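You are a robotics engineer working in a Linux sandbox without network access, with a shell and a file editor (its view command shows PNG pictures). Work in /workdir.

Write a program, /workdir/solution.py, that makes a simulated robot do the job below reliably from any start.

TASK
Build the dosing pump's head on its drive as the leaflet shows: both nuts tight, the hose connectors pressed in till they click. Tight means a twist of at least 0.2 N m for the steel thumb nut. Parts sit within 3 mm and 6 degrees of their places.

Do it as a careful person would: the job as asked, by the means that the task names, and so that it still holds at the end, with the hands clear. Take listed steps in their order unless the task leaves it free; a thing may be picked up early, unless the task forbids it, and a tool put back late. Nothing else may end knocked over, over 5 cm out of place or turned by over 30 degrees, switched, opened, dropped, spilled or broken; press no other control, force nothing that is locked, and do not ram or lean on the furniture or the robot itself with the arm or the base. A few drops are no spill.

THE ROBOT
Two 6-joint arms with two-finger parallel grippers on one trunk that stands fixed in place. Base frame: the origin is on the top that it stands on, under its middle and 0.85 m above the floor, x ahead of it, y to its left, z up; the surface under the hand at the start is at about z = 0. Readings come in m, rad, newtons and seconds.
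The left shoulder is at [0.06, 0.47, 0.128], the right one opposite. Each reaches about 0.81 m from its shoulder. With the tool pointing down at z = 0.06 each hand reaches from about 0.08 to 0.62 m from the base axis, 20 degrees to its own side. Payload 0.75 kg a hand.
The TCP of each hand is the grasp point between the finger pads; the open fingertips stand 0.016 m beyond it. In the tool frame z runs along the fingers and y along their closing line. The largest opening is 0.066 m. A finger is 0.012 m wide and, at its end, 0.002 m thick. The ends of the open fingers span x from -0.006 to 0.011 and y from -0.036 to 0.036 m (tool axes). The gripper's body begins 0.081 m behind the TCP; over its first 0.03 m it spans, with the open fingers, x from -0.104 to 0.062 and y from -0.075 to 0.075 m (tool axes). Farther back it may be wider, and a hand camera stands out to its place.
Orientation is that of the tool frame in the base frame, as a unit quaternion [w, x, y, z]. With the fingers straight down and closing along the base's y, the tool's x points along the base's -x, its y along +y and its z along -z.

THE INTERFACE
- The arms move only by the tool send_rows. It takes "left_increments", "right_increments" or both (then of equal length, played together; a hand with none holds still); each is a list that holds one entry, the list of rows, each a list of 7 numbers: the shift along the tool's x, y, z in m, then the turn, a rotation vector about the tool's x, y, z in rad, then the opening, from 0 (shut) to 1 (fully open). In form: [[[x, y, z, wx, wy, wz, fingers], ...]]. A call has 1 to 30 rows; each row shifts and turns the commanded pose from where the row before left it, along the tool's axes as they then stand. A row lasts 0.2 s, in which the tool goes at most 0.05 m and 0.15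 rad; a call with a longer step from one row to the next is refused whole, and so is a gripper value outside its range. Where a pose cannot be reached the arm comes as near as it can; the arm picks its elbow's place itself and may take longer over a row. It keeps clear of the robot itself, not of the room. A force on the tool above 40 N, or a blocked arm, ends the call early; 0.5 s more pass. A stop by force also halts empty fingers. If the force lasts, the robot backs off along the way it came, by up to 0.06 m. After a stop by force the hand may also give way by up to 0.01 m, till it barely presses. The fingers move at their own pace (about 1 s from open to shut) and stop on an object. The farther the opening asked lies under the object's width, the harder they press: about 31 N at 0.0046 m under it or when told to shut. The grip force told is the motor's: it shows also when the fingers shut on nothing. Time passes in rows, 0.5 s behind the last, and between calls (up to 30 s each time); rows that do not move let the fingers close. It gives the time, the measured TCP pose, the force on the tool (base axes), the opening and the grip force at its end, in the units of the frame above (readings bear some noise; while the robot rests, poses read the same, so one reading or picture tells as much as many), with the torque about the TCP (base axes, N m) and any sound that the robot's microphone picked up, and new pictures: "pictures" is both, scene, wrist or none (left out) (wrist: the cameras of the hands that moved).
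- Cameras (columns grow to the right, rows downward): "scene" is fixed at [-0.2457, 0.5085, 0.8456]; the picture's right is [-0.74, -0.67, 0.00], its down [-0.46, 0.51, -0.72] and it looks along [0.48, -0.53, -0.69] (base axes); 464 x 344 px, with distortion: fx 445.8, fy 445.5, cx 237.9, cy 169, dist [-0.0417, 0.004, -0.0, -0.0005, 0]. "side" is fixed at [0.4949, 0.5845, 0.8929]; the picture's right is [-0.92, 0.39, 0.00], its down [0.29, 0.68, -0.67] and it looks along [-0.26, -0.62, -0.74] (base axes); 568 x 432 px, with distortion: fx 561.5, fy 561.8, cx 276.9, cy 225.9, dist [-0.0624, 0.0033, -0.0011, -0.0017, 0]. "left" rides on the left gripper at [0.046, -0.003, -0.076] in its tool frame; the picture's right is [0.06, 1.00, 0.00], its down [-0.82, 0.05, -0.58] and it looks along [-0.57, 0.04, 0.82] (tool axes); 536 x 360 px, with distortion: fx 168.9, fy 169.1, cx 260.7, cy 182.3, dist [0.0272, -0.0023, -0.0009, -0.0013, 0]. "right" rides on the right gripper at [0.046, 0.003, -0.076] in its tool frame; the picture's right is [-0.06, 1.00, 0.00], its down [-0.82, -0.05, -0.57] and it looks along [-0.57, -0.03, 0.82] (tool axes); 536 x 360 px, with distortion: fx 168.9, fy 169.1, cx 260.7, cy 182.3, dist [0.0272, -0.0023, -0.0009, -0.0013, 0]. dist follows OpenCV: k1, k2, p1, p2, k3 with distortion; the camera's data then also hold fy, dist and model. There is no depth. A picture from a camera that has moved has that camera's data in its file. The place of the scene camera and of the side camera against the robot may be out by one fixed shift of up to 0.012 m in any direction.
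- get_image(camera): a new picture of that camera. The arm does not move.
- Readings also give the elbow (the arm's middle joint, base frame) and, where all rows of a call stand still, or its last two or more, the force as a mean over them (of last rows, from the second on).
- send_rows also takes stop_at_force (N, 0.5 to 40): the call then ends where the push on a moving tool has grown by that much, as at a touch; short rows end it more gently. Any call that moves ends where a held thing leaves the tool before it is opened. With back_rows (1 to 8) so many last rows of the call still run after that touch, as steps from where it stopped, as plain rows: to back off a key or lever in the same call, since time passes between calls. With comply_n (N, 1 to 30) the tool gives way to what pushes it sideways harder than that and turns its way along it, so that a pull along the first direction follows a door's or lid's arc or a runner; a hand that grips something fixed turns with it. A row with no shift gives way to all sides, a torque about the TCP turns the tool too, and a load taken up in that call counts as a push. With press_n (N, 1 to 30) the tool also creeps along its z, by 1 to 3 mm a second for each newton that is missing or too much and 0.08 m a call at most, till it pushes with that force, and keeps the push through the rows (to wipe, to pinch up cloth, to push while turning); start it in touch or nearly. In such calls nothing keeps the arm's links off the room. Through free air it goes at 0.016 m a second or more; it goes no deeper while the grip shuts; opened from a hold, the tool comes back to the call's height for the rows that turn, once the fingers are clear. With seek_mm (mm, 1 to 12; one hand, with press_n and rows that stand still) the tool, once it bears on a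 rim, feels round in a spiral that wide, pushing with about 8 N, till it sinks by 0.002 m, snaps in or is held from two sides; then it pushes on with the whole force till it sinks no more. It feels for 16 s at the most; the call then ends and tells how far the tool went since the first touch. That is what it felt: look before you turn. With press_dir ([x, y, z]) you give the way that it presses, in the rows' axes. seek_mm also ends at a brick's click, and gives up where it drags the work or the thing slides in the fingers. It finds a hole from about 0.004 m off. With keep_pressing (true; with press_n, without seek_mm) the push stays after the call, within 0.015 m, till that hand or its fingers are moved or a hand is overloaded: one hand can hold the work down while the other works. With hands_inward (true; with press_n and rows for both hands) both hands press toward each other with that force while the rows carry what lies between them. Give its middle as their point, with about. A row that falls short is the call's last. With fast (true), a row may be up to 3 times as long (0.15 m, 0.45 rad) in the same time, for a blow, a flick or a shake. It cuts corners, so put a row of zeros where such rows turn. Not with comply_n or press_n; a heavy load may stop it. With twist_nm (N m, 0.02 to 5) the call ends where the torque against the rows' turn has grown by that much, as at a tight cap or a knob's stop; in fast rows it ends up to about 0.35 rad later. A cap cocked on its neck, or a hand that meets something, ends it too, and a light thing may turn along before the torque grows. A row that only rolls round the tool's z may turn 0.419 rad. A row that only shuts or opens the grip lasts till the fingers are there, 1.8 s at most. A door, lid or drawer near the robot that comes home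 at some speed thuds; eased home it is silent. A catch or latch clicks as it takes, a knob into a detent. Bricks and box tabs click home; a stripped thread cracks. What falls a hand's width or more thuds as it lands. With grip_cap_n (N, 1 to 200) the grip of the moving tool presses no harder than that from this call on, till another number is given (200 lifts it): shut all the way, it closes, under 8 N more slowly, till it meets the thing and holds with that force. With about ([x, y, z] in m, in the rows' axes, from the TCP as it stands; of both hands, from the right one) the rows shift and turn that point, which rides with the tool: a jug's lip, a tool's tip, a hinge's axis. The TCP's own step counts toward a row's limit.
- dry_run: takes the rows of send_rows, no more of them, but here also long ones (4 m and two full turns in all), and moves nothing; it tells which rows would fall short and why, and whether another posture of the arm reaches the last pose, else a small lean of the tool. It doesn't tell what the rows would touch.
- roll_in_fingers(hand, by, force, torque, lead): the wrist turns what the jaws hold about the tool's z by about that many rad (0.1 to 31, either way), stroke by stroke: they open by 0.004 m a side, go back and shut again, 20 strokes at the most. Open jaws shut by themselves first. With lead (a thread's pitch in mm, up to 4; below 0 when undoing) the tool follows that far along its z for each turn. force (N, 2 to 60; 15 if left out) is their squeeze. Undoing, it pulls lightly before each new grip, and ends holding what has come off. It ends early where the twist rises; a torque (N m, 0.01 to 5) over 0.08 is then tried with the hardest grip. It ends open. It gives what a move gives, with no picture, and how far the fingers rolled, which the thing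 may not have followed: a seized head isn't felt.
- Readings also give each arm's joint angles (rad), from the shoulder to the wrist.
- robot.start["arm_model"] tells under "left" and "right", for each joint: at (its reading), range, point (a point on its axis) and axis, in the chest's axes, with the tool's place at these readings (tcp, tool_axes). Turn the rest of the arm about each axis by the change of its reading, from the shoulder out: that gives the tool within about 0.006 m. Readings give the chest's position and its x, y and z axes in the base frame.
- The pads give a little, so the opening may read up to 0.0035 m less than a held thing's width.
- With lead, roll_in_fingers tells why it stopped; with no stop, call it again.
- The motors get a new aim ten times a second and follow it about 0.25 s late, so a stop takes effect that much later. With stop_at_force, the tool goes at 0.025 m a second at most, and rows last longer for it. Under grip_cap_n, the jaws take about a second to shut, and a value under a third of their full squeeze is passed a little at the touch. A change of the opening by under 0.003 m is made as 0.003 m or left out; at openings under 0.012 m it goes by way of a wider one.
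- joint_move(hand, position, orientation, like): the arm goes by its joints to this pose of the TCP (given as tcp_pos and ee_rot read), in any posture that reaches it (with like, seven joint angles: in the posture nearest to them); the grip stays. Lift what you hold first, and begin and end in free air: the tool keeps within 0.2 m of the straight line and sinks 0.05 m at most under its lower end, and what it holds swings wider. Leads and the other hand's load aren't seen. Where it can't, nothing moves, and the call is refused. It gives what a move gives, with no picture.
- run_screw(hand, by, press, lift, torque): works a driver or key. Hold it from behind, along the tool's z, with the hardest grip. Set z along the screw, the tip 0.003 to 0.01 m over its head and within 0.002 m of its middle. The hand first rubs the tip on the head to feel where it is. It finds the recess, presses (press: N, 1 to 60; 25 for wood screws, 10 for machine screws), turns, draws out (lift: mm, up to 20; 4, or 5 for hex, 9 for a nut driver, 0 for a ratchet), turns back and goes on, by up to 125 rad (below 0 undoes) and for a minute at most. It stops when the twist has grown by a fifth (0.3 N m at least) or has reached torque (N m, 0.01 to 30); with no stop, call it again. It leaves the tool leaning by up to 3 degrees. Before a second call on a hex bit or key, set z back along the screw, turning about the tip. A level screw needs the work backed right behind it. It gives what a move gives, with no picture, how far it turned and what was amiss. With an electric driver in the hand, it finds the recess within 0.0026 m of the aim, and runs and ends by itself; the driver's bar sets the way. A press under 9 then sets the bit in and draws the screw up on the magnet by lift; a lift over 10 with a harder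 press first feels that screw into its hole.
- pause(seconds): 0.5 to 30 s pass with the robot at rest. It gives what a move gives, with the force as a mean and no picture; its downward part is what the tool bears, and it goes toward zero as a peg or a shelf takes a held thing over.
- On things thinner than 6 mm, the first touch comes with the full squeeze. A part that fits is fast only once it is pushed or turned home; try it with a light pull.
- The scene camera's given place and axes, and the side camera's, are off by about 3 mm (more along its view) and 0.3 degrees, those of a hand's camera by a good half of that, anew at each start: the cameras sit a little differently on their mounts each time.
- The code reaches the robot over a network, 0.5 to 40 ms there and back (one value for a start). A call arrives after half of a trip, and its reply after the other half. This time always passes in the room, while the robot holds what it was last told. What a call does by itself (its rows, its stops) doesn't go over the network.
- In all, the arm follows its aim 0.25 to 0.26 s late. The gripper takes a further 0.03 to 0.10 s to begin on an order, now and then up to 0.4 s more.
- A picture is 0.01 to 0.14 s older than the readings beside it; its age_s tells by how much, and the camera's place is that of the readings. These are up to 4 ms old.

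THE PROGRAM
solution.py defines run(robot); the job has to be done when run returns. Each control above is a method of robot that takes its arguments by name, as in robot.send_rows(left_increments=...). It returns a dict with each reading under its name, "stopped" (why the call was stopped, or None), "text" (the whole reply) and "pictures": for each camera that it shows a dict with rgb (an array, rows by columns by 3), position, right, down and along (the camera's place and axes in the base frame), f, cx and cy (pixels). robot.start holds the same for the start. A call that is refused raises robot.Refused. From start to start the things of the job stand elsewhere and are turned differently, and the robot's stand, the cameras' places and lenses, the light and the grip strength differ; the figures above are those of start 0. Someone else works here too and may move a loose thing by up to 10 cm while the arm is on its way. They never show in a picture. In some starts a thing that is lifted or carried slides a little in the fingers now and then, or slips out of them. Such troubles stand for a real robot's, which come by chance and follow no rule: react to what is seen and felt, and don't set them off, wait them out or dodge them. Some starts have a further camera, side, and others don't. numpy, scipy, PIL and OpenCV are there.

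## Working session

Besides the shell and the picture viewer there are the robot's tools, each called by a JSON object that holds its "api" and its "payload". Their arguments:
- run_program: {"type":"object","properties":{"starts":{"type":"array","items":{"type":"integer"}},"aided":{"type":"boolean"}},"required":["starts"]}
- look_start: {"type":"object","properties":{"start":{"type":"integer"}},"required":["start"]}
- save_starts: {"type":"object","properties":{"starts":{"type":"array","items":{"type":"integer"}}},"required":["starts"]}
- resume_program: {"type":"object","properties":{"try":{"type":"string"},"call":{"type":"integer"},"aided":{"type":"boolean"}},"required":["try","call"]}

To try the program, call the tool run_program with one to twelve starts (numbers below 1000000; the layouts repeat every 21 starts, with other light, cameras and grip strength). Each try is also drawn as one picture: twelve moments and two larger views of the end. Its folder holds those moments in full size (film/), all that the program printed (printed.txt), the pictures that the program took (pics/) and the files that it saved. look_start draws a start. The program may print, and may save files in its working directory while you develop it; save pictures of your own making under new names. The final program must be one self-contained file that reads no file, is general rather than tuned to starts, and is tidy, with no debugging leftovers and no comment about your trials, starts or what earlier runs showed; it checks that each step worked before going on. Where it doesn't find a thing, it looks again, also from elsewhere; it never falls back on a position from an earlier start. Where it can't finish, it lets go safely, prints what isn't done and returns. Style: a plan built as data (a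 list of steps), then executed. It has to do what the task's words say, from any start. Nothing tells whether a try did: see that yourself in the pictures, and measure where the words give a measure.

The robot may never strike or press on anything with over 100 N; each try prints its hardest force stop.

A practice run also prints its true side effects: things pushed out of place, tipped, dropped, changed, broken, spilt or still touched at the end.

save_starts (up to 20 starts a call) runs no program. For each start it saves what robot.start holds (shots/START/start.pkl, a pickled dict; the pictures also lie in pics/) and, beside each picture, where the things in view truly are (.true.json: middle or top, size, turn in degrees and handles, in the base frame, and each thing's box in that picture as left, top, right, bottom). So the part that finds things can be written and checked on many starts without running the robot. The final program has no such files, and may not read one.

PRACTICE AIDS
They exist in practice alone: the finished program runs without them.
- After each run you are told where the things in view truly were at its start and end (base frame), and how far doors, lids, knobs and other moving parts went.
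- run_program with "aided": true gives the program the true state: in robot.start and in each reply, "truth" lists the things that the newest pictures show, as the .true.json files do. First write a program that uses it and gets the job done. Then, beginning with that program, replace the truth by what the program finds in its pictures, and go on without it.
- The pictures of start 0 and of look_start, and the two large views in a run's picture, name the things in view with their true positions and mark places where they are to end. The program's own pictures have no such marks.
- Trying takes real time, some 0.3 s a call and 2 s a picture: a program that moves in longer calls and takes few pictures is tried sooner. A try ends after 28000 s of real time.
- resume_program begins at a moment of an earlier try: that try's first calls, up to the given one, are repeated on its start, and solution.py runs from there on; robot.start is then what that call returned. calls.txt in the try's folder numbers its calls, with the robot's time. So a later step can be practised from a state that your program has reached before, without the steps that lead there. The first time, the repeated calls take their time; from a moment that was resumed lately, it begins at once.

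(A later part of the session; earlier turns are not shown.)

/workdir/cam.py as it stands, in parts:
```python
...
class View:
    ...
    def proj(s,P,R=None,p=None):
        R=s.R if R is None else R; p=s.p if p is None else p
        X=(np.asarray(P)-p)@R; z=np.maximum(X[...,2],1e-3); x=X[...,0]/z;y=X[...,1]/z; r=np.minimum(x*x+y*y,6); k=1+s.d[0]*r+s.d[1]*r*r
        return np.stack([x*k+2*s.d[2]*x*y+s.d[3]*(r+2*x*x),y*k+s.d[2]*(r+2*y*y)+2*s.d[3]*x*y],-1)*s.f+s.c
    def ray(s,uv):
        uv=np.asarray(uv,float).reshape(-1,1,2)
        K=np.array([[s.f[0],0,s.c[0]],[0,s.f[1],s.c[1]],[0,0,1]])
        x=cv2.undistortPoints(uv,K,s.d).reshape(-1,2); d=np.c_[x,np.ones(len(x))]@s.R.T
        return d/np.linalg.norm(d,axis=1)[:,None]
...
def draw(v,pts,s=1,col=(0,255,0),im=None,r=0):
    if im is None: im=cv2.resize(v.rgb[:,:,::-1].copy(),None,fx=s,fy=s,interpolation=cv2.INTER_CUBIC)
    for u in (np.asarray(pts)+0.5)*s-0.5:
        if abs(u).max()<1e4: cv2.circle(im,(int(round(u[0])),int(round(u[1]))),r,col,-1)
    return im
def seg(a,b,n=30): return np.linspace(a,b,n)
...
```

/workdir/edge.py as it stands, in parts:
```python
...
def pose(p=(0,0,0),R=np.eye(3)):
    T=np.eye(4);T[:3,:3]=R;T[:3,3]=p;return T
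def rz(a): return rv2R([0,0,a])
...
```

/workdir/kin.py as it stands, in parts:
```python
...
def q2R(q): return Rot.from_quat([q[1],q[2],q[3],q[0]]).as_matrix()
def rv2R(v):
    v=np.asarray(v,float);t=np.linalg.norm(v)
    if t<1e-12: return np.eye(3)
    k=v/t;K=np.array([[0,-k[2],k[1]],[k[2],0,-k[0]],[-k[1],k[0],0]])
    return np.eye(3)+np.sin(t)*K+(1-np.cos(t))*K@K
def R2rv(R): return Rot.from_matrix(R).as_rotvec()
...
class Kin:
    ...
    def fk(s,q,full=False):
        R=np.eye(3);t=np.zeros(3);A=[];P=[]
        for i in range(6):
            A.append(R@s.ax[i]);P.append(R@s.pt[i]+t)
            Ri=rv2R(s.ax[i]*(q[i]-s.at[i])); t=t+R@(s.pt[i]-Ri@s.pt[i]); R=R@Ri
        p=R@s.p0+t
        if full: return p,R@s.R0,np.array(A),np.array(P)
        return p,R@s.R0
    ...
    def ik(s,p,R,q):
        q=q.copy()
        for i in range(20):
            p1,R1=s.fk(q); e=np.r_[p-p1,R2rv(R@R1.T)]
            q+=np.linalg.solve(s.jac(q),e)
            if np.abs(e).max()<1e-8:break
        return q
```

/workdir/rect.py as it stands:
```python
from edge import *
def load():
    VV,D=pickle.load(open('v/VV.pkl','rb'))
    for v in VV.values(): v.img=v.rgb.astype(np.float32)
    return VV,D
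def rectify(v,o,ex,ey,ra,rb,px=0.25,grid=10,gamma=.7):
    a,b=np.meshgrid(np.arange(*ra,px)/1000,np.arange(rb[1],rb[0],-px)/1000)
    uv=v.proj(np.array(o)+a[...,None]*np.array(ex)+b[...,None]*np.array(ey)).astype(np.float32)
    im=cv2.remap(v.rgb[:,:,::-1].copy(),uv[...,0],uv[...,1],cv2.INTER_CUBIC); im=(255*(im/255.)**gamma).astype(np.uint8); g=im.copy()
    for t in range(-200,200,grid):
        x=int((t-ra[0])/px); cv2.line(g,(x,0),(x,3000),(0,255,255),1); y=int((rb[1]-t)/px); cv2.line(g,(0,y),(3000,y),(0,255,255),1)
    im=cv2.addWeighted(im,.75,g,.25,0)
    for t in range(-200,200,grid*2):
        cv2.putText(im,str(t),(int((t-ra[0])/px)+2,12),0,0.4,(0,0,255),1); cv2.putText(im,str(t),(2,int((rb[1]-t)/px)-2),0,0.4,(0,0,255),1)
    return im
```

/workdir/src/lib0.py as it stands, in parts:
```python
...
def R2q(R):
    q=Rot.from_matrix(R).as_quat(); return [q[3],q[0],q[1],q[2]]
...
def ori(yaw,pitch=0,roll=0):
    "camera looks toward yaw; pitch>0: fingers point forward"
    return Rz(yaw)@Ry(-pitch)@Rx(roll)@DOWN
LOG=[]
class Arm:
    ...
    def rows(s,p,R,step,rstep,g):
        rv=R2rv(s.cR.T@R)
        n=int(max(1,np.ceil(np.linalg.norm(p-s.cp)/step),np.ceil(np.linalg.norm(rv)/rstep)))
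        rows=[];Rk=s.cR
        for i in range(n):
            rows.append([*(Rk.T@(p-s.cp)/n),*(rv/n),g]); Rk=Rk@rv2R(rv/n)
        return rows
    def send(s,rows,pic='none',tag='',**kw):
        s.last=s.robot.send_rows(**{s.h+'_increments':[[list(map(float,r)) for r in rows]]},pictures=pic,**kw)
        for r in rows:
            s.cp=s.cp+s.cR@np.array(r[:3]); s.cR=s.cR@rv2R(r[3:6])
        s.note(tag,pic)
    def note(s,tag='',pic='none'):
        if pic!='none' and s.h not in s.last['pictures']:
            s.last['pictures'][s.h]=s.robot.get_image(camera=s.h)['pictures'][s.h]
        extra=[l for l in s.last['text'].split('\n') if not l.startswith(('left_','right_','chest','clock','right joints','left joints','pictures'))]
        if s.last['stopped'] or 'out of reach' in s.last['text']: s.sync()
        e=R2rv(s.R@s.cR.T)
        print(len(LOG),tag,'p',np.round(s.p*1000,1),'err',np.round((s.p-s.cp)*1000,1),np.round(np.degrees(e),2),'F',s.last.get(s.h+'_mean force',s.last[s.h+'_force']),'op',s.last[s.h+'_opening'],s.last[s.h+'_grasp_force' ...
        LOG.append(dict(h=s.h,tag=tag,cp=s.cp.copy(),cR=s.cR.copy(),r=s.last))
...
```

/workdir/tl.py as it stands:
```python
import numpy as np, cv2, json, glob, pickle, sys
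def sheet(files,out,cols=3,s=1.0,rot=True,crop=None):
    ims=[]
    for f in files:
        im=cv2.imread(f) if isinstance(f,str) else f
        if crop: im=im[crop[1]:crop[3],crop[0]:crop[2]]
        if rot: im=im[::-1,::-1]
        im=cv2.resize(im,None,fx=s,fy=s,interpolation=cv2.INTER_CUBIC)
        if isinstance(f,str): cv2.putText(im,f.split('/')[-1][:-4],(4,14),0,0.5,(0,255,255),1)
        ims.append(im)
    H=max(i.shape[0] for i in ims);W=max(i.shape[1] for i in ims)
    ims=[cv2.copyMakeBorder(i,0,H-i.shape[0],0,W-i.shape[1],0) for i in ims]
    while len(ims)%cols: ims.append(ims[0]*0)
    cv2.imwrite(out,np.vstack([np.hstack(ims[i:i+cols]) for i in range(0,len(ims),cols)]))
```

View /workdir/v/a.png

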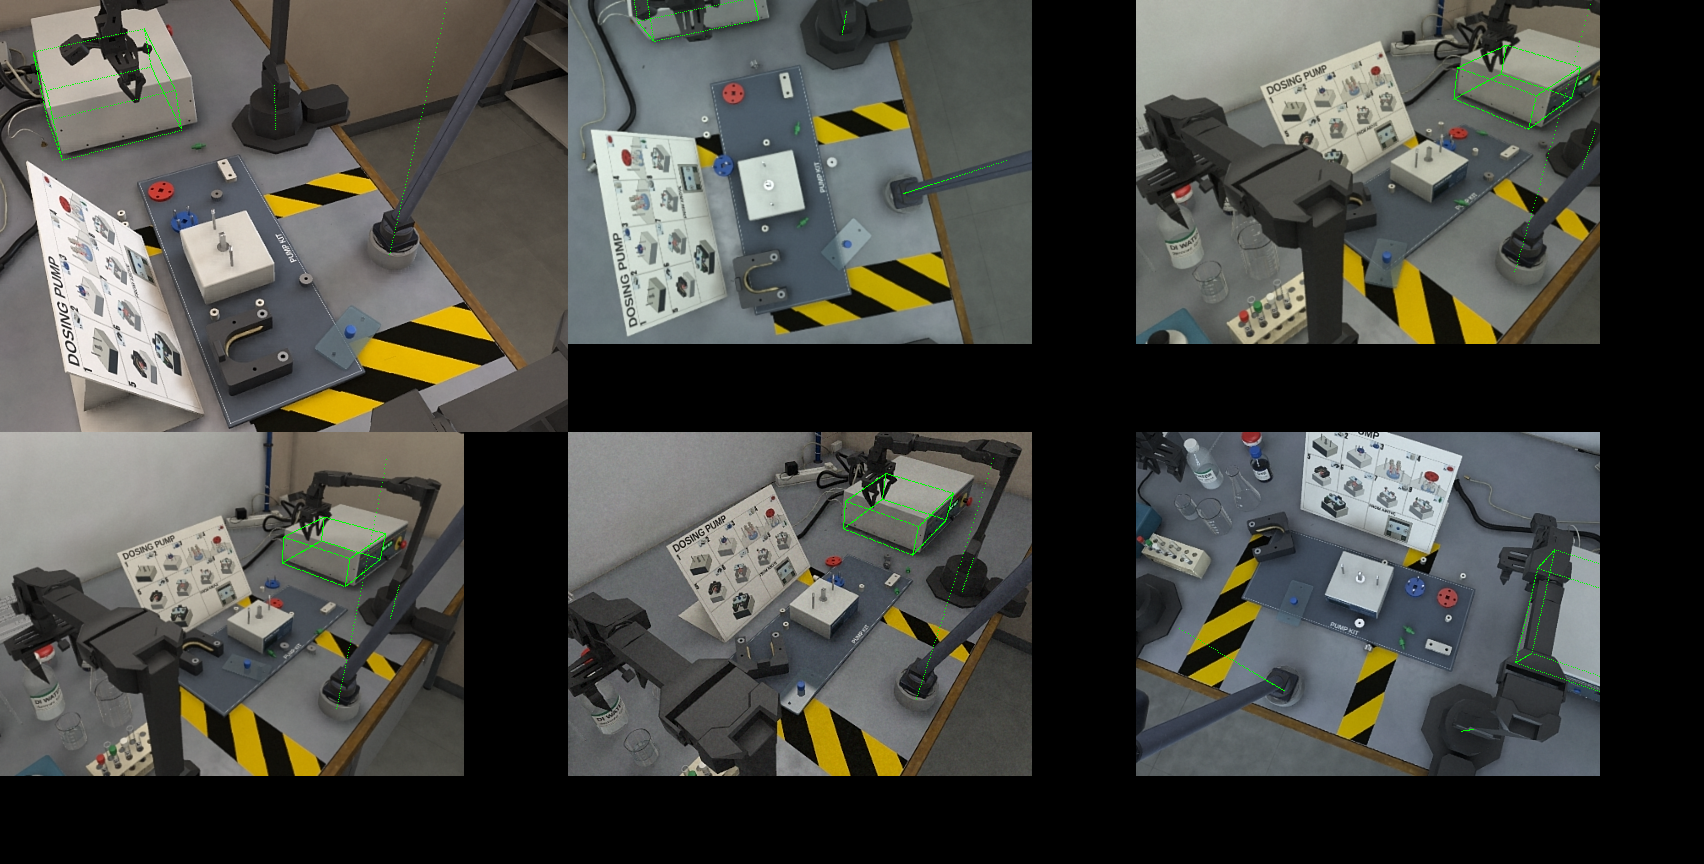

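```bash
cd /workdir; cat > t1.py <<'E'
from edge import *
def tri(obs):
    A=0;b=0
    for v,uv in obs:
        d=v.ray([uv])[0]; M=np.eye(3)-np.outer(d,d); A=A+M; b=b+M@v.p
    return np.linalg.solve(A,b)
L=lambda n,c:View(pickle.load(open(f'shots/{n}/start.pkl','rb'))['pictures'][c])
def box(c,yaw,l,w,h):
    P=[];lo=(0,-w,0);hi=(l,0,h)
    for a in (0,1):
        for b in (0,1):
            L=[lo,hi]
            P+= [seg((lo[0],L[a][1],L[b][2]),(hi[0],L[a][1],L[b][2]),40),seg((L[a][0],lo[1],L[b][2]),(L[a][0],hi[1],L[b][2]),40),seg((L[a][0],L[b][1],lo[2]),(L[a][0],L[b][1],hi[2]),15)]
    return np.vstack(P)@rz(np.radians(yaw)).T+[*c,0]
ims=[]
for n,c,cr in ((0,'side',(20,0)),(0,'scene',(244,0)),(7,'scene',(244,0)),(14,'scene',(230,0)),(0,'right',(250,0)),(2,'right',(250,0))):
    v=L(n,c)
    P=box((.243,-.527),-9,.34,.4,.15)
    im=draw(v,v.proj(P),2.4)
    if c=='right': im=cv2.resize(im,None,fx=.45,fy=.45,interpolation=cv2.INTER_AREA)
    else: im=im[int(cr[1]*2.4):int(cr[1]*2.4)+400,int(cr[0]*2.4):int(cr[0]*2.4)+528]
    ims.append(im)
sheet(ims,'v/a.png',3,1,rot=False)
E
python t1.py
```

```text
(no output)
```

View /workdir/v/a.png

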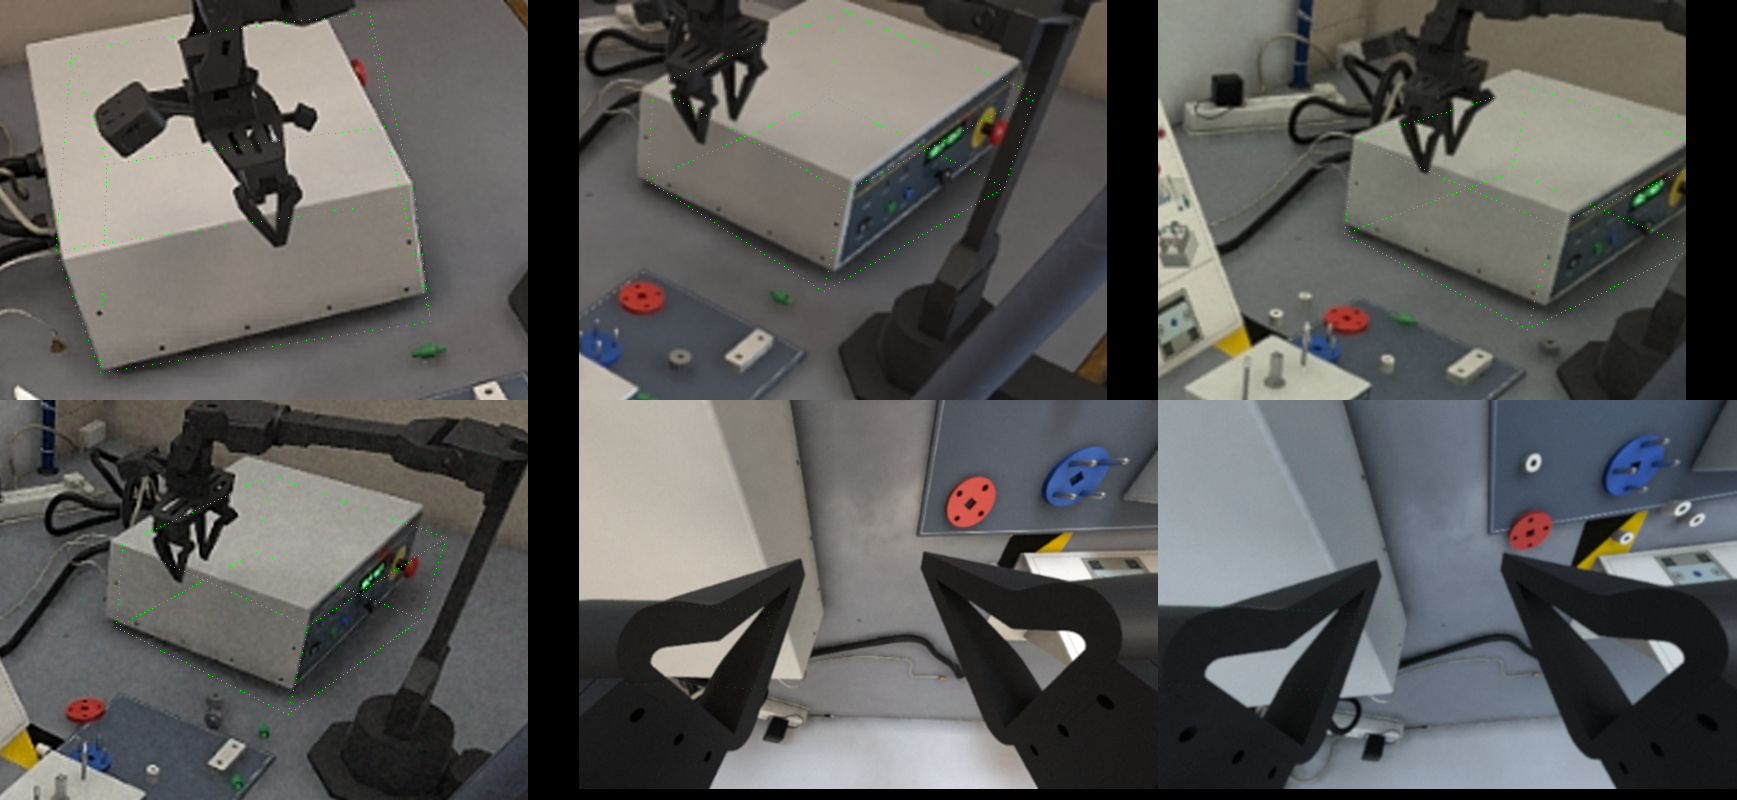

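```bash
cd /workdir; cat > t1.py <<'E'
from edge import *
def tri(obs):
    A=0;b=0
    for v,uv in obs:
        d=v.ray([uv])[0]; M=np.eye(3)-np.outer(d,d); A=A+M; b=b+M@v.p
    p=np.linalg.solve(A,b); return p,[np.round(np.linalg.norm(v.proj(p)-uv),1) for v,uv in obs]
L=lambda n,c:View(pickle.load(open(f'shots/{n}/start.pkl','rb'))['pictures'][c])
S=[(L(0,'side'),(20,0),(0,0),[(66,259),(411,181),(425,292),(103,370)]),(L(0,'scene'),(244,0),(579,0),[(641,95),(853,180),(836,270),(639,180)]),(L(7,'scene'),(244,0),(1158,0),[(1352,140),(1568,211),(1546,305),(1345,230)]),(L(14,'scene'),(230,0),(0,400),[(110,537),(310,608),(292,690),(105,617)])]
for k in range(4): print(tri([(v,(np.array(c[k])-o)/2.4+cr) for v,cr,o,c in S]))
for n in range(21):
    t=json.load(open(f'shots/{n}/pics/000_scene.true.json'))['things']
    l=[a for a in t if 'leaf' in a['name']]; d=[a for a in t if 'drive' in a['name']]
    if n<8: print(n,[(a['centre'],a['size'],a['yaw']) for a in l],[(a['centre'],a['yaw']) for a in d])
print({a['name'] for a in t})
E
python t1.py
```

```text
(array([ 0.5698, -0.546 ,  0.162 ]), [np.float64(0.9), np.float64(3.0), np.float64(2.6), np.float64(4.2)])
(array([ 0.2409, -0.5418,  0.1636]), [np.float64(1.2), np.float64(1.4), np.float64(2.7), np.float64(2.8)])
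(array([ 0.2403, -0.5456,  0.0274]), [np.float64(1.3), np.float64(1.0), np.float64(2.8), np.float64(2.6)])
(array([ 0.5739, -0.5585,  0.018 ]), [np.float64(0.4), np.float64(1.7), np.float64(3.1), np.float64(3.7)])
0 [] [([0.323, -0.087, 0.067], -90.0)]
1 [([0.585, -0.03, 0.133], [0.42, 0.193, 0.265], -90.0)] [([0.31, -0.068, 0.067], -92.0)]
2 [] [([0.325, -0.09, 0.067], -90.0)]
3 [] [([0.325, -0.09, 0.067], -90.0)]
4 [] [([0.325, -0.09, 0.067], -90.0)]
5 [] [([0.311, -0.076, 0.067], -91.0)]
6 [] [([0.325, -0.09, 0.067], -90.0)]
7 [] [([0.325, -0.09, 0.067], -90.0)]
{'lab beaker', 'pump roller', 'hose connector', 'water bottle cap', 'tube cassette', 'pump rotor', 'rotor disc', 'pump cover', 'small beaker', 'steel thumb nut', 'pump drive'}
```

```bash
cd /workdir; cat > t1.py <<'E'
from edge import *
import collections
D=collections.defaultdict(dict)
for n in range(21):
    for f in glob.glob(f'shots/{n}/pics/*.true.json'):
        for a in json.load(open(f))['things']:
            if not any(k in a['name'] for k in('pump r','hose','rotor','nut','cassette','cover')): D[a['name']][n]=a['centre']+[a['yaw']]+a['size']
for k,v in D.items():
    A=np.array(list(v.values())); print(k,len(A),A.min(0)[:4],A.max(0)[:4],A[0,4:])
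print({n:v[:2]+v[3:4] for n,v in D['lab beaker'].items()})
E
python t1.py
```

```text
pump drive 21 [  0.31   -0.094   0.067 -92.   ] [  0.331  -0.058   0.067 -88.   ] [0.15  0.14  0.118]
water bottle cap 19 [  0.52    0.49    0.164 -85.   ] [  0.52    0.49    0.164 -85.   ] [0.036 0.036 0.016]
small beaker 19 [   0.39     0.495    0.034 -120.   ] [   0.39     0.495    0.034 -120.   ] [0.054 0.051 0.068]
lab beaker 19 [  0.38    0.39    0.048 -70.   ] [  0.38    0.39    0.048 -70.   ] [0.075 0.071 0.095]
pump kit board 2 [  0.295  -0.078   0.01  -92.   ] [  0.302  -0.068   0.01  -91.   ] [0.62 0.25 0.02]
pump leaflet 2 [  0.585  -0.03    0.133 -90.   ] [  0.593  -0.019   0.133 -90.   ] [0.42  0.193 0.265]
blank tube 2 [  0.222   0.377   0.055 -90.   ] [  0.222   0.377   0.055 -90.   ] [0.012 0.012 0.1  ]
{0: [0.38, 0.39, -70.0], 2: [0.38, 0.39, -70.0], 3: [0.38, 0.39, -70.0], 4: [0.38, 0.39, -70.0], 5: [0.38, 0.39, -70.0], 6: [0.38, 0.39, -70.0], 7: [0.38, 0.39, -70.0], 8: [0.38, 0.39, -70.0], 9: [0.38, 0.39, -70.0], 10: [0.38, 0.39, -70.0], 12: [0.38, 0.39, -70.0], 13: [0.38, 0.39, -70.0], 14: [0.38, 0.39, -70.0], 15: [0.38, 0.39, -70.0], 16: [0.38, 0.39, -70.0], 17: [0.38, 0.39, -70.0], 18: [0.38, 0.39, -70.0], 19: [0.38, 0.39, -70.0], 20: [0.38, 0.39, -70.0]}
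```

```bash
cd /workdir; cat > t1.py <<'E'
from cam import *
Z=np.array([0,0,1.])
for run,n in (('005',0),('006',0)):
    L=pickle.load(open(glob.glob(f'runs/{run}*/log.pkl')[0],'rb'))
    st=pickle.load(open(f'shots/{n}/start.pkl','rb'))
    for h in ('right','left'):
        k=Kin(st,h); rows=[];qp=None; fe=[]
        for l in L:
            if l['h']!=h: continue
            r=l['r']; q=np.array(r[h+'_joint angles'])[J]
            p,R=k.fk(q); fe.append(np.r_[p-r[h+'_tcp_pos'],R2rv(R@q2R(r[h+'_ee_rot']).T)])
            qr=k.ik(np.array(r[h+'_tcp_pos']),q2R(r[h+'_ee_rot']),q); qc=k.ik(l['cp'],l['cR'],q)
            if qp is not None:
                # direction at the end of the straight move
                pb=l['cp']+(pp-l['cp'])*.1; Rb=l['cR']@rv2R(R2rv(l['cR'].T@Rp)*.1); d=qc-k.ik(pb,Rb,qc)
                p,R,A,P=k.fk(q,True); g=(A*np.cross(p-0.12*R[:,2]-P,-Z)).sum(1)
                if 'mean force' in ''.join(r.keys()): rows.append((qc-qr,d*10,g,qr-qp))
            qp=qr;pp,Rp=l['cp'],l['cR']
        E,Dd,G,Dq=map(np.array,zip(*rows)); print(run,h,len(E),'fk err',np.round(np.mean(fe,0)*1e3,2),np.round(np.std(fe,0)*1e3,2))
        for j in range(6):
            m=(abs(Dd[:,j])>.04)&(np.sign(Dd[:,j])==np.sign(Dq[:,j]))&(abs(Dq[:,j])>.02); s=np.sign(Dd[m,j]); g=G[m,j]
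            A=np.c_[np.ones(m.sum()),s,g,s*g] if j in(1,2) else np.c_[np.ones(m.sum()),s,g] if j in (3,4) else np.c_[np.ones(m.sum()),s]
            x=np.linalg.lstsq(A,E[m,j]*1e3,rcond=None)[0]; print('  ',j,m.sum(),np.round(x,1),'sd',np.round((A@x-E[m,j]*1e3).std(),2),'g',np.round([g.min(),g.max()],2) if len(g) else '')
E
python t1.py
```

```text
005 right 70 fk err [-0.05 -0.13  0.08  0.16  0.74 -0.36] [0.28 0.26 0.32 1.04 1.12 1.1 ]
   0 18 [-3.5  1.6] sd 2.82 g [0. 0.]
   1 17 [ 10.9   2.2 -48.9  23.3] sd 3.05 g [0.19 0.5 ]
   2 21 [  7.7  32.3 -34.4 -84.9] sd 3.74 g [0.26 0.32]
   3 11 [ 10.8   1.6 -62.4] sd 3.24 g [-0.02  0.03]
   4 20 [ -1.    3.6 -28.9] sd 3.92 g [-0.03  0.03]
   5 20 [-7.4  2.5] sd 5.35 g [-0.  0.]
005 left 14 fk err [ 0.03 -0.13 -0.04 -0.13 -0.05 -0.02] [0.4  0.25 0.42 0.84 1.28 1.25]
   0 9 [-4.9  1.7] sd 2.78 g [0. 0.]
   1 11 [  1.5  -1.3 -32.4  33.1] sd 1.81 g [0.35 0.56]
   2 14 [  6.8   9.3 -33.   -6. ] sd 3.04 g [0.26 0.34]
   3 3 [  51.4   47.8 4724.2] sd 0.0 g [-0.02  0.  ]
   4 10 [ -2.5   4.2 -18.4] sd 2.01 g [-0.02  0.04]
   5 12 [-2.8  2.7] sd 2.46 g [-0.  0.]
006 right 54 fk err [ 0.03  0.    0.06 -0.33 -0.1   0.26] [0.25 0.21 0.29 1.2  1.12 0.93]
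   0 25 [-0.1  3.5] sd 4.46 g [0. 0.]
   1 34 [ 12.9   0.4 -59.5  28.1] sd 2.96 g [0.2  0.47]
   2 35 [ 13.7   6.9 -39.8   2.8] sd 4.11 g [0.23 0.32]
   3 18 [10.3  6.4 52.6] sd 3.63 g [-0.03  0.05]
   4 36 [-4.3  3.7 11.1] sd 3.97 g [-0.02  0.04]
   5 40 [-2.8  2.3] sd 6.01 g [-0.  0.]
006 left 21 fk err [ 0.06 -0.18  0.05  0.09 -0.22 -0.04] [0.27 0.21 0.3  1.03 1.14 1.19]
   0 9 [-0.4 -0.4] sd 3.44 g [0. 0.]
   1 12 [  0.4   2.4 -27.   22.7] sd 2.0 g [0.29 0.47]
   2 15 [ 13.  -25.3 -53.5 107.8] sd 3.3 g [0.26 0.34]
   3 8 [ 21.5   2.2 -81.2] sd 10.58 g [-0.05  0.03]
   4 14 [ -2.4   2.4 106.8] sd 4.89 g [-0.    0.04]
   5 14 [-11.3   3.2] sd 9.04 g [-0.  0.]
```

```bash
cd /workdir; cat > src/e3.py <<'E'
def main(robot):
    a=Arm(robot,'right'); rng=np.random.default_rng(0)
    print(robot.dry_run(right_increments=[[[0,0,-0.01,0,0,0,1]]]))
    import builtins
    t=time.time()
    p=np.array([0.33,-0.3,0.22]);R=ori(30)
    a.last=robot.joint_move(hand='right',position=list(p),orientation=R2q(R)); a.cp,a.cR=p.copy(),R.copy(); print(a.last['text']); a.note('jm')
    def ease(p,R,tag):
        rv=R2rv(a.cR.T@R); d=p-a.cp; n=int(max(3,np.ceil(1.6*np.linalg.norm(d)/0.04),np.ceil(1.6*np.linalg.norm(rv)/0.14)))+2
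        s=np.arange(n+1)/n; s=s*s*(3-2*s); rows=[];Rk=a.cR
        for ds in np.diff(s): rows.append([*(Rk.T@d*ds),*(rv*ds),1]); Rk=Rk@rv2R(rv*ds)
        a.send(rows,tag=tag)
    o=builtins.print; builtins.print=lambda *x,**k:None
    for i in range(60):
        p=np.array([rng.uniform(.22,.4),rng.uniform(-.36,-.1),rng.uniform(.17,.25)]); R=ori(rng.uniform(0,90),rng.uniform(-10,25))
        ease(p,R,'big')
        if i%10==0:
            for k in range(2): a.send([[0,0,0,0,0,0,1]]*3,tag='rest')
        if i%3==0:
            d=rng.normal(size=3); d*=.012/np.linalg.norm(d); w=rng.normal(size=3)*.02
            for k in range(2): ease(a.cp+d,rv2R(w)@a.cR,'small')
    builtins.print=o
    print(len(LOG),time.time()-t,a.last['clock'])
E
cat src/lib0.py src/e3.py > solution.py
```

```text
(no output)
```

{"api": "run_program", "payload": {"starts": [0]}}

```text
start 0: the program ran to its end; ended at 233 s after 114 calls; force stops 0; side effects: none; picture: runs/007_start0/film.png
truly, at the start (base frame, m): pump drive middle [0.323, -0.087, 0.067], turned -90.0 degrees; pump rotor middle [0.369, -0.229, 0.025], turned -45.0 degrees; pump roller middle [0.301, 0.029, 0.017], turned -4.0 degrees; pump roller middle [0.385, 0.016, 0.017], turned -99.0 degrees; pump roller middle [0.487, -0.305, 0.009], turned 10.0 degrees; pump roller middle [0.488, -0.27, 0.009], turned -25.0 degrees; rotor disc middle [0.391, -0.339, 0.013], turned 145.0 degrees; tube cassette middle [0.355, 0.113, 0.038], turned -90.0 degrees; pump cover middle [0.177, 0.149, 0.021], turned 30.0 degrees; steel thumb nut middle [0.199, 0.011, 0.016], turned -22.0 degrees; hose connector middle [0.274, -0.198, 0.015], turned -74.0 degrees; steel thumb nut middle [0.282, -0.273, 0.016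], turned -180.0 degrees; hose connector middle [0.265, -0.463, 0.007], turned 175.0 degrees; water bottle cap middle [0.52, 0.49, 0.164], turned -85.0 degrees; small beaker middle [0.39, 0.495, 0.034], turned -120.0 degrees; lab beaker middle [0.38, 0.39, 0.048], turned -70.0 degrees
truly, at the end (base frame, m): pump drive middle [0.323, -0.087, 0.067], turned -90.0 degrees; pump rotor middle [0.369, -0.229, 0.025], turned -45.0 degrees; pump roller middle [0.301, 0.029, 0.017], turned -4.0 degrees; pump roller middle [0.385, 0.016, 0.017], turned -99.0 degrees; pump roller middle [0.487, -0.305, 0.009], turned 10.0 degrees; pump roller middle [0.488, -0.27, 0.009], turned -25.0 degrees; rotor disc middle [0.391, -0.339, 0.013], turned 145.0 degrees; tube cassette middle [0.355, 0.113, 0.038], turned -90.0 degrees; pump cover middle [0.177, 0.149, 0.021], turned 30.0 degrees; steel thumb nut middle [0.199, 0.011, 0.016], turned -22.0 degrees; hose connector middle [0.274, -0.198, 0.015], turned -74.0 degrees; steel thumb nut middle [0.282, -0.273, 0.016], turned -180.0 degrees; hose connector middle [0.265, -0.463, 0.007], turned 175.0 degrees; water bottle cap middle [0.52, 0.49, 0.164], turned -85.0 degrees; small beaker middle [0.39, 0.495, 0.034], turned -120.0 degrees; lab beaker middle [0.38, 0.39, 0.048], turned -70.0 degrees
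{'stopped': None, 'text': 'every row is in reach', 'every row is in reach': '', 'pictures': {}}
clock: 1.4
left_tcp_pos: [0.3953, 0.47, 0.2036]
left_ee_rot: [-0.008, 0.002, 1.0, 0.001]
left_force: [-2.4, 0.1, -0.8]
left_wrist_torque: [-0.02, -0.24, -0.01]
left_opening: 0.0659
left_grasp_force: 0.1
left_joint angles: [0.002, -0.066, 0.0, 1.73, -0.002, 1.492, -0.003]
left_elbow: [0.1001, 0.4698, 0.4309]
right_tcp_pos: [0.3323, -0.2994, 0.213]
right_ee_rot: [-0.009, -0.259, 0.966, -0.003]
right_force: [7.5, 3.8, 1.2]
right_wrist_torque: [0.03, -0.23, 0.02]
right_opening: 0.0659
right_grasp_force: 0.0
right_joint angles: [0.56, -0.112, 0.0, 1.749, 0.0, 1.524, 0.035]
right_elbow: [0.0817, -0.4559, 0.4332]
chest position: [0.0, -0.0001, 0.1281]
chest axes: [[1.0, 0.0, 0.0], [0.0, 1.0, 0.0], [0.0, 0.0, 1.0]]
0 jm p [ 332.3 -299.4  213. ] err [ 2.3  0.6 -7. ] [-0.6   0.91  0.02] F [7.5, 3.8, 1.2] op 0.0659 0.0
113 315.9213345050812 232.6
```

```bash
cd /workdir; tail -2 runs/006*/calls.txt | cut -c1-200; ls -l --time-style=full-iso runs/006*/ runs/007*/ | cut -c30-; cat > t1.py <<'E'
from cam import *
Z=np.array([0,0,1.])
L=pickle.load(open(glob.glob(f'runs/007*/log.pkl')[0],'rb'))
st=pickle.load(open(f'shots/0/start.pkl','rb')); h='right'
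k=Kin(st,h); rows=[];qp=None; T=[]
for l in L:
    r=l['r']; q=np.array(r[h+'_joint angles'])[J]
    qr=q; qc=k.ik(l['cp'],l['cR'],q)
    if qp is not None:
        pb=l['cp']+(pp-l['cp'])*.1; Rb=l['cR']@rv2R(R2rv(l['cR'].T@Rp)*.1); d=qc-k.ik(pb,Rb,qc)
        p,R,A,P=k.fk(q,True); g=(A*np.cross(p-0.12*R[:,2]-P,-Z)).sum(1)
        rows.append((qc-qr,d*10,g,qr-qp)); T.append(l['tag'])
    qp=qr;pp,Rp=l['cp'],l['cR']
E,Dd,G,Dq=map(np.array,zip(*rows)); T=np.array(T)
for tag in('big','small'):
  for j in range(6):
    m=(T==tag)&(np.sign(Dd[:,j])==np.sign(Dq[:,j]))&(abs(Dq[:,j])>(.04 if tag=='big' else .003)); s=np.sign(Dd[m,j]); g=G[m,j]-G[:,j].mean()
    A=np.c_[np.ones(m.sum()),s,g,s*g] if j in(1,2) else np.c_[np.ones(m.sum()),s,g] if j in (3,4) else np.c_[np.ones(m.sum()),s]
    x=np.linalg.lstsq(A,E[m,j]*1e3,rcond=None)[0]; print(tag,j,m.sum(),np.round(x,1),'sd',np.round((A@x-E[m,j]*1e3).std(),2),'g',np.round([g.min(),g.max(),G[:,j].mean()],2))
for i in range(0,24): print(T[i].ljust(5),'lag',np.round(E[i]*1e3).astype(int),'cmd',np.round(Dd[i]*1e3).astype(int),'moved',np.round(Dq[i]*1e3).astype(int))
E
python t1.py
```

```text
76 179.1 s send_rows
77 180.6 s send_rows


1559 1970-01-01 00:00:00.000000000 +0000 calls.txt
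4096 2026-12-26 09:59:21.877815089 +0000 film
7215 1970-01-01 00:00:00.000000000 +0000 film.png
6119 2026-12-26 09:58:58.033814218 +0000 log.pkl
4096 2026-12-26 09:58:56.302467940 +0000 pics
8210 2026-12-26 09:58:58.021814218 +0000 printed.txt
4700 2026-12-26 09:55:20.438864956 +0000 solution.py



344 1970-01-01 00:00:00.000000000 +0000 calls.txt
096 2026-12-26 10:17:19.541854477 +0000 film
158 1970-01-01 00:00:00.000000000 +0000 film.png
271 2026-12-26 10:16:58.889853722 +0000 log.pkl
096 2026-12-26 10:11:42.409598966 +0000 pics
944 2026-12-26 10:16:58.886287873 +0000 printed.txt
115 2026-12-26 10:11:41.869344088 +0000 solution.py
big 0 57 [-2.   3.5] sd 1.98 g [0. 0. 0.]
big 1 49 [-13.3   9.5 -37.1  24.4] sd 2.5 g [-0.14  0.13  0.35]
big 2 50 [ -7.9   7.7 -26.4 -31.8] sd 3.28 g [-0.02  0.03  0.3 ]
big 3 41 [  -1.     2.8 -186. ] sd 2.34 g [-0.03  0.02  0.  ]
big 4 51 [ -0.1   3.3 -81.6] sd 2.27 g [-0.02  0.02  0.01]
big 5 54 [-0.9  3.9] sd 3.25 g [-0.  0.  0.]
small 0 39 [-1.8  3.9] sd 1.91 g [0. 0. 0.]
small 1 34 [-13.2   9.6 -51.   67.8] sd 2.34 g [-0.07  0.08  0.35]
small 2 36 [-8.8  8.1 39.6 -5.7] sd 3.53 g [-0.02  0.02  0.3 ]
small 3 36 [  -1.1    3.5 -114.5] sd 2.25 g [-0.01  0.02  0.  ]
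small 4 35 [  0.2   4.3 -98.3] sd 2.92 g [-0.03  0.02  0.01]
small 5 39 [-1.2  3.5] sd 3.06 g [-0.  0.  0.]
big   lag [  5 -17  -1  -7  -4   6] cmd [ 192  -44  267 -369 -367  883] moved [ 136 -115  305 -218 -431  714]
rest  lag [  5 -17  -3  -5  -4   6] cmd [0 0 0 0 0 0] moved [ 0  0  2 -2  0  0]
rest  lag [  5 -15  -3  -5  -2   6] cmd [0 0 0 0 0 0] moved [ 0 -2  0  0 -2  0]
small lag [  4  -2 -16  -7   2   3] cmd [ 39  20 -37 -41  22  58] moved [ 41   6 -23 -40  17  63]
small lag [  2   0 -17  -8   2   5] cmd [ 37  22 -38 -40  24  54] moved [ 40  19 -36 -40  23  54]
big   lag [  2  -3 -17   1   3   0] cmd [ 334  463 -530  225  441 -831] moved [ 344  300 -337  297  340 -890]
big   lag [ -4  -3 -20  -1   6   2] cmd [-402  295 -485   -7  279   82] moved [-446  166 -290    5  213   29]
big   lag [  4 -21  -1  -4  -2   5] cmd [ 404 -294  239  -41 -159  104] moved [ 323 -351  351    0 -209   25]
small lag [  3 -22  -1  -4  -3   2] cmd [ 14 -45  62 -16 -31  20] moved [ 14 -44  63 -16 -32  21]
small lag [  4 -18  -3  -5  -2   6] cmd [ 15 -44  60 -17 -29  22] moved [ 14 -49  63 -16 -31  17]
big   lag [  3   1 -19  -1  -2   2] cmd [  23  107 -111  -35   -4  500] moved [ 25  84 -86 -35 -16 504]
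big   lag [ -4  -3 -19   1   5  -4] cmd [-150  604 -893   30  389 -559] moved [-213  505 -634   65  208 -633]
big   lag [ -1 -19  -3  -2  -1  -4] cmd [-237 -422  479  -46  -21 -733] moved [-184 -456  617  -23 -107 -679]
small lag [  5  -3 -17  -3  -3   0] cmd [  8  18 -39  -9  -3   9] moved [  2   2 -25  -8  -1   5]
small lag [  3  -1 -18  -3  -4   3] cmd [  8  19 -39 -10  -3   8] moved [  9  17 -38  -9  -2   5]
big   lag [  1 -10  -2  -1  -4   4] cmd [ 466 -467  486 -265 -279 1253] moved [ 239 -474  562  -26 -379  943]
big   lag [ -5  -2 -14   3   4   0] cmd [-351  238 -245   19  439   48] moved [-370  183 -232   89  466    2]
big   lag [  1 -15  -2  -5  -4   0] cmd [ 179    4   52 -304 -502  296] moved [ 175  -18   -9 -185 -448  225]
small lag [-10 -13  -3   8   5 -12] cmd [-59  -9   3  43   8 -54] moved [-46 -12   5  29  -2 -42]
small lag [ -6 -14  -3   5   2  -5] cmd [-60  -7   1  42  10 -55] moved [-64  -7   2  46  12 -61]
big   lag [ -2  -2 -13  10   1  -7] cmd [   29   277  -245   236   349 -1249] moved [  -79   126   -89   441   133 -1449]
rest  lag [ -2  -2 -13  10   1  -7] cmd [0 0 0 0 0 0] moved [0 0 0 0 0 0]
rest  lag [ -2  -2 -13  10   1  -7] cmd [0 0 0 0 0 0] moved [0 0 0 0 0 0]
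big   lag [  0  -5 -14   1  -1  -4] cmd [ 335  271 -284 -386  119 1161] moved [ 395  150 -142 -382 -114 1205]
```

```bash
cd /workdir; cat >> t1.py <<'E'
print('---')
Q=np.array([np.array(l['r']['right_joint angles'])[J] for l in L])
for j in range(6):
    ts=np.linspace(.0011,.004,30000); s=[abs(np.exp(2j*np.pi*Q[:,j]/t).mean()) for t in ts]; print(j,ts[np.argmax(s)],round(max(s),2))
# residual lag against last-row step
for j in range(6):
    m=(np.sign(Dd[:,j])==np.sign(Dq[:,j]))&(abs(Dq[:,j])>.003); s=np.sign(Dd[m,j]); g=G[m,j]-G[:,j].mean()
    A=np.c_[np.ones(m.sum()),s,g,s*g] if j in(1,2) else np.c_[np.ones(m.sum()),s,g] if j in (3,4) else np.c_[np.ones(m.sum()),s]
    x=np.linalg.lstsq(A,E[m,j]*1e3,rcond=None)[0]; r=np.full(len(E),np.nan); r[m]=E[m,j]*1e3-A@x
    print(j,' '.join('  .' if np.isnan(v) else '%3d'%round(v) for v in r[:56]))
print('  '+' '.join('  '+t[0] for t in T[:56]))
E
python t1.py | sed -n '/---/,$p'
```

```text
---
0 0.0017455615187172905 0.54
1 0.002340854695156505 0.58
2 0.00234124137471249 0.56
3 0.0023428847628254278 0.56
4 0.0023417247241574717 0.56
5 0.002341434714490483 0.59
0   4   .   .   2   0   0   2   2   2   2   1   1   4   .   2  -1   0   0  -5   0   .   .   .  -2   0  -2  -2  -2   1   0   0  -1  -4  -2  -1   0  -2   0   0   .   .   1   2   2   1  -2  -1  -2  -2   2  -1  -3  -1  -2  -4   3
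1   2   .   .   1   3   1   2   1  -1   3   5   1   4   .   3   3   1   .   4   3   2   .   .  -1  -1   0   3   6  -1   .  -1  -1   2   1  -1   1   5   4  -2   .   .   .  -1  -1  -3  -4  -7   0   0   .  -3  -4  -3  -3  -6  -3
2   0   .   .   0  -1   0  -3  -1  -1  -3  -3  -2  -3   0  -1  -2   3   .  -2   .   2   .   .   2   5   1  -2  -3   3   .   3   5  -1   1   1   1  -3  -6   4   .   .   7   4   3   5   6  10  -2   2   .   3   4   4   6   5   4
3  -1   .   .  -1  -1  -1   .   .   0  -1   3  -1   2   1   1   3   0   0   7   3   3   .   .   5   0   4   1   2   1   2   0  -1   3  -3   .  -1  -1  -1   2   .   .   .  -1  -3  -3  -3   .   2   3  -2   2   4  -3   2   4  -5
4   0   .   .  -1  -1  -2   1   1   1   2   2   0   1   .   .   1  -1   2   .   0  -2   .   .   .  -5  -2   3   4  -1  -1  -3  -5  -1  -4   0  -2   3   1  -5   .   .   .   .  -3  -1  -5  -6   3   0  -1  -3  -3   2   1  -2   0
5   3   .   .   0   2   5  -1   2   0   4  -1   1   0  -3   1   1   .  -3  -7  -1  -2   .   .  -6   3  -2   3   0   3   0  -3   1   2  -5   0   0   0   .   1   .   .   4   9   4   3   3  -5   0   0   6  -3  -1  -5   2  -3   3
    b   r   r   s   s   b   b   b   s   s   b   b   b   s   s   b   b   b   s   s   b   r   r   b   b   s   s   b   b   b   s   s   b   b   b   s   s   b   b   r   r   b   s   s   b   b   b   s   s   b   b   b   s   s   b   b
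```

```bash
cd /workdir
cat > t1.py <<'E'
from rect import *
VV,D=load()
ks=[k for k,v in VV.items() if k[0]=='006']
print([(k[1],VV[k].l['tag']) for k in ks])
def crop(k,P,w=110,h=80,s=2.4):
    v=VV['006',k]; u=v.proj(np.array(P)); im=cv2.getRectSubPix(v.rgb[:,:,::-1].copy(),(2*w,2*h),(float(u[0]),float(u[1])))
    return cv2.resize(im,None,fx=s,fy=s,interpolation=cv2.INTER_CUBIC)
ims=[VV['006',k].rgb[:,:,::-1].copy() for k in (74,75)]+[crop(65,(.36,.113,.04))]+[crop(k,(.274,-.198,.015),55,40,4.8) for k in (43,44)]+[crop(39,(.282,-.273,.016),55,40,4.8)]
sheet(ims,'v/a.png',3,1)
E
python t1.py
```

```text
[(2, 'open'), (22, 'rotor'), (23, 'rotor'), (24, 'rotor'), (25, 'rotor'), (26, 'rotor'), (28, 'disc'), (29, 'disc'), (30, 'disc'), (31, 'disc'), (33, 'roller'), (34, 'roller'), (35, 'roller'), (37, 'nut'), (38, 'nut'), (39, 'nut'), (40, 'nut'), (42, 'conn'), (43, 'conn'), (46, 'conn'), (49, 'block'), (50, 'block'), (51, 'block'), (54, 'drive'), (55, 'drive'), (56, 'drive'), (57, 'drive'), (58, 'drive'), (59, 'drive'), (63, 'cass'), (64, 'cass'), (65, 'cass'), (66, 'cass'), (67, 'cass'), (68, 'cass'), (69, 'cass'), (72, 'cover'), (73, 'cover'), (74, 'cover'), (75, 'cover')]Traceback (most recent call last):
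  File "/workdir/t1.py", line 8, in <module>
    ims=[VV['006',k].rgb[:,:,::-1].copy() for k in (74,75)]+[crop(65,(.36,.113,.04))]+[crop(k,(.274,-.198,.015),55,40,4.8) for k in (43,44)]+[crop(39,(.282,-.273,.016),55,40,4.8)]
                                                                                       ~~~~^^^^^^^^^^^^^^^^^^^^^^^^^^^^^^^
  File "/workdir/t1.py", line 6, in crop
    v=VV['006',k]; u=v.proj(np.array(P)); im=cv2.getRectSubPix(v.rgb[:,:,::-1].copy(),(2*w,2*h),(float(u[0]),float(u[1])))
      ~~^^^^^^^^^
KeyError: ('006', 44)
```

View /workdir/v/a.png

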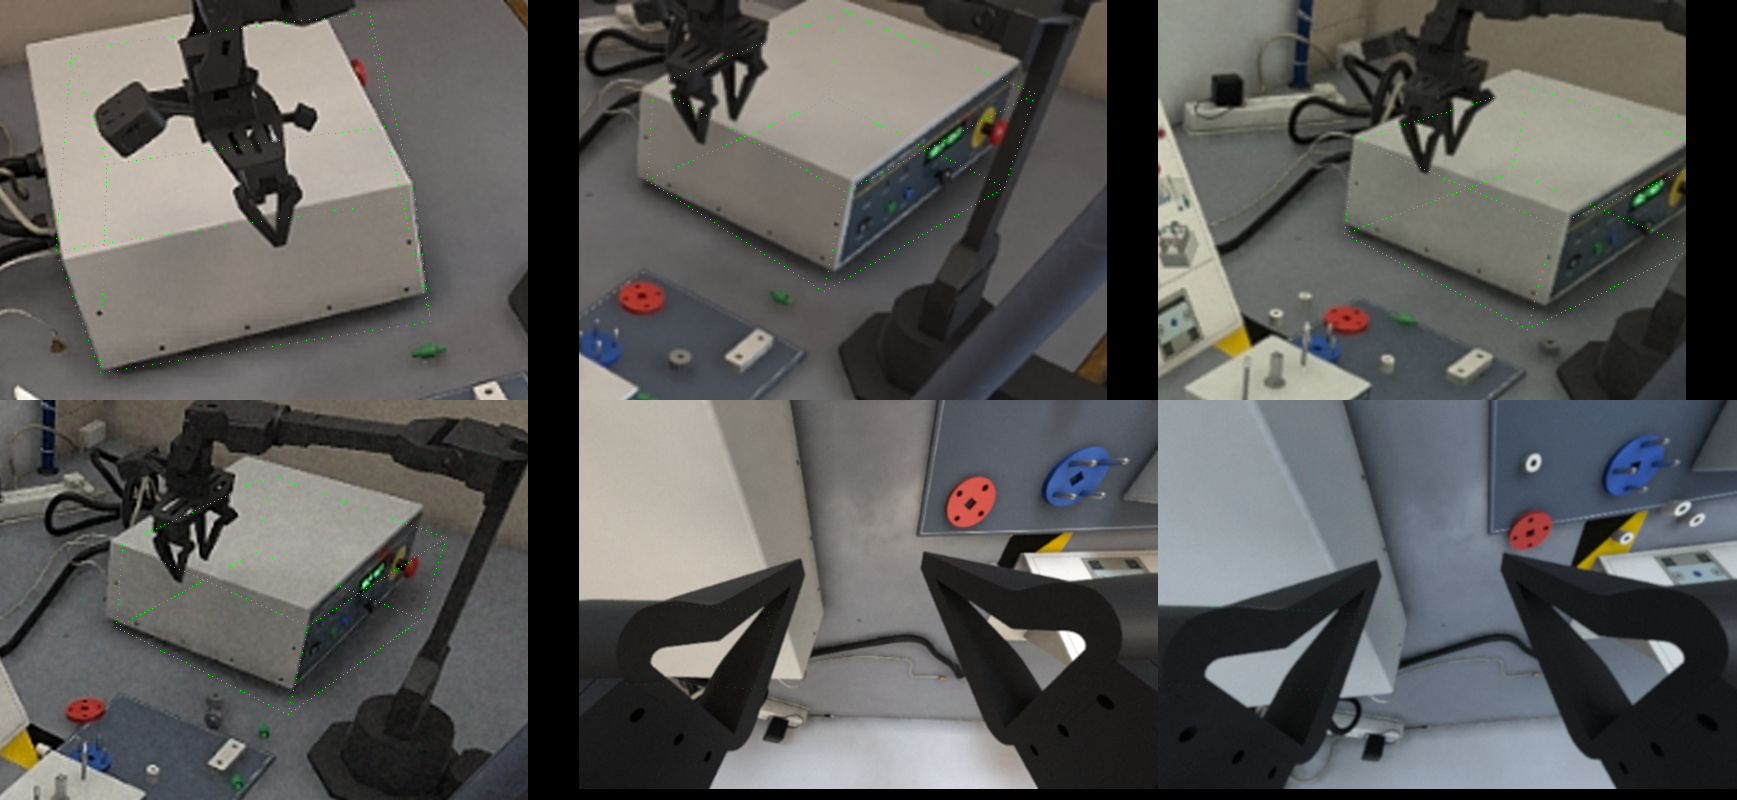

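```bash
cd /workdir; sed -i 's/(43,44)/(42,43)/; /^print/d' t1.py; python t1.py && echo ok
```

```text
ok
```

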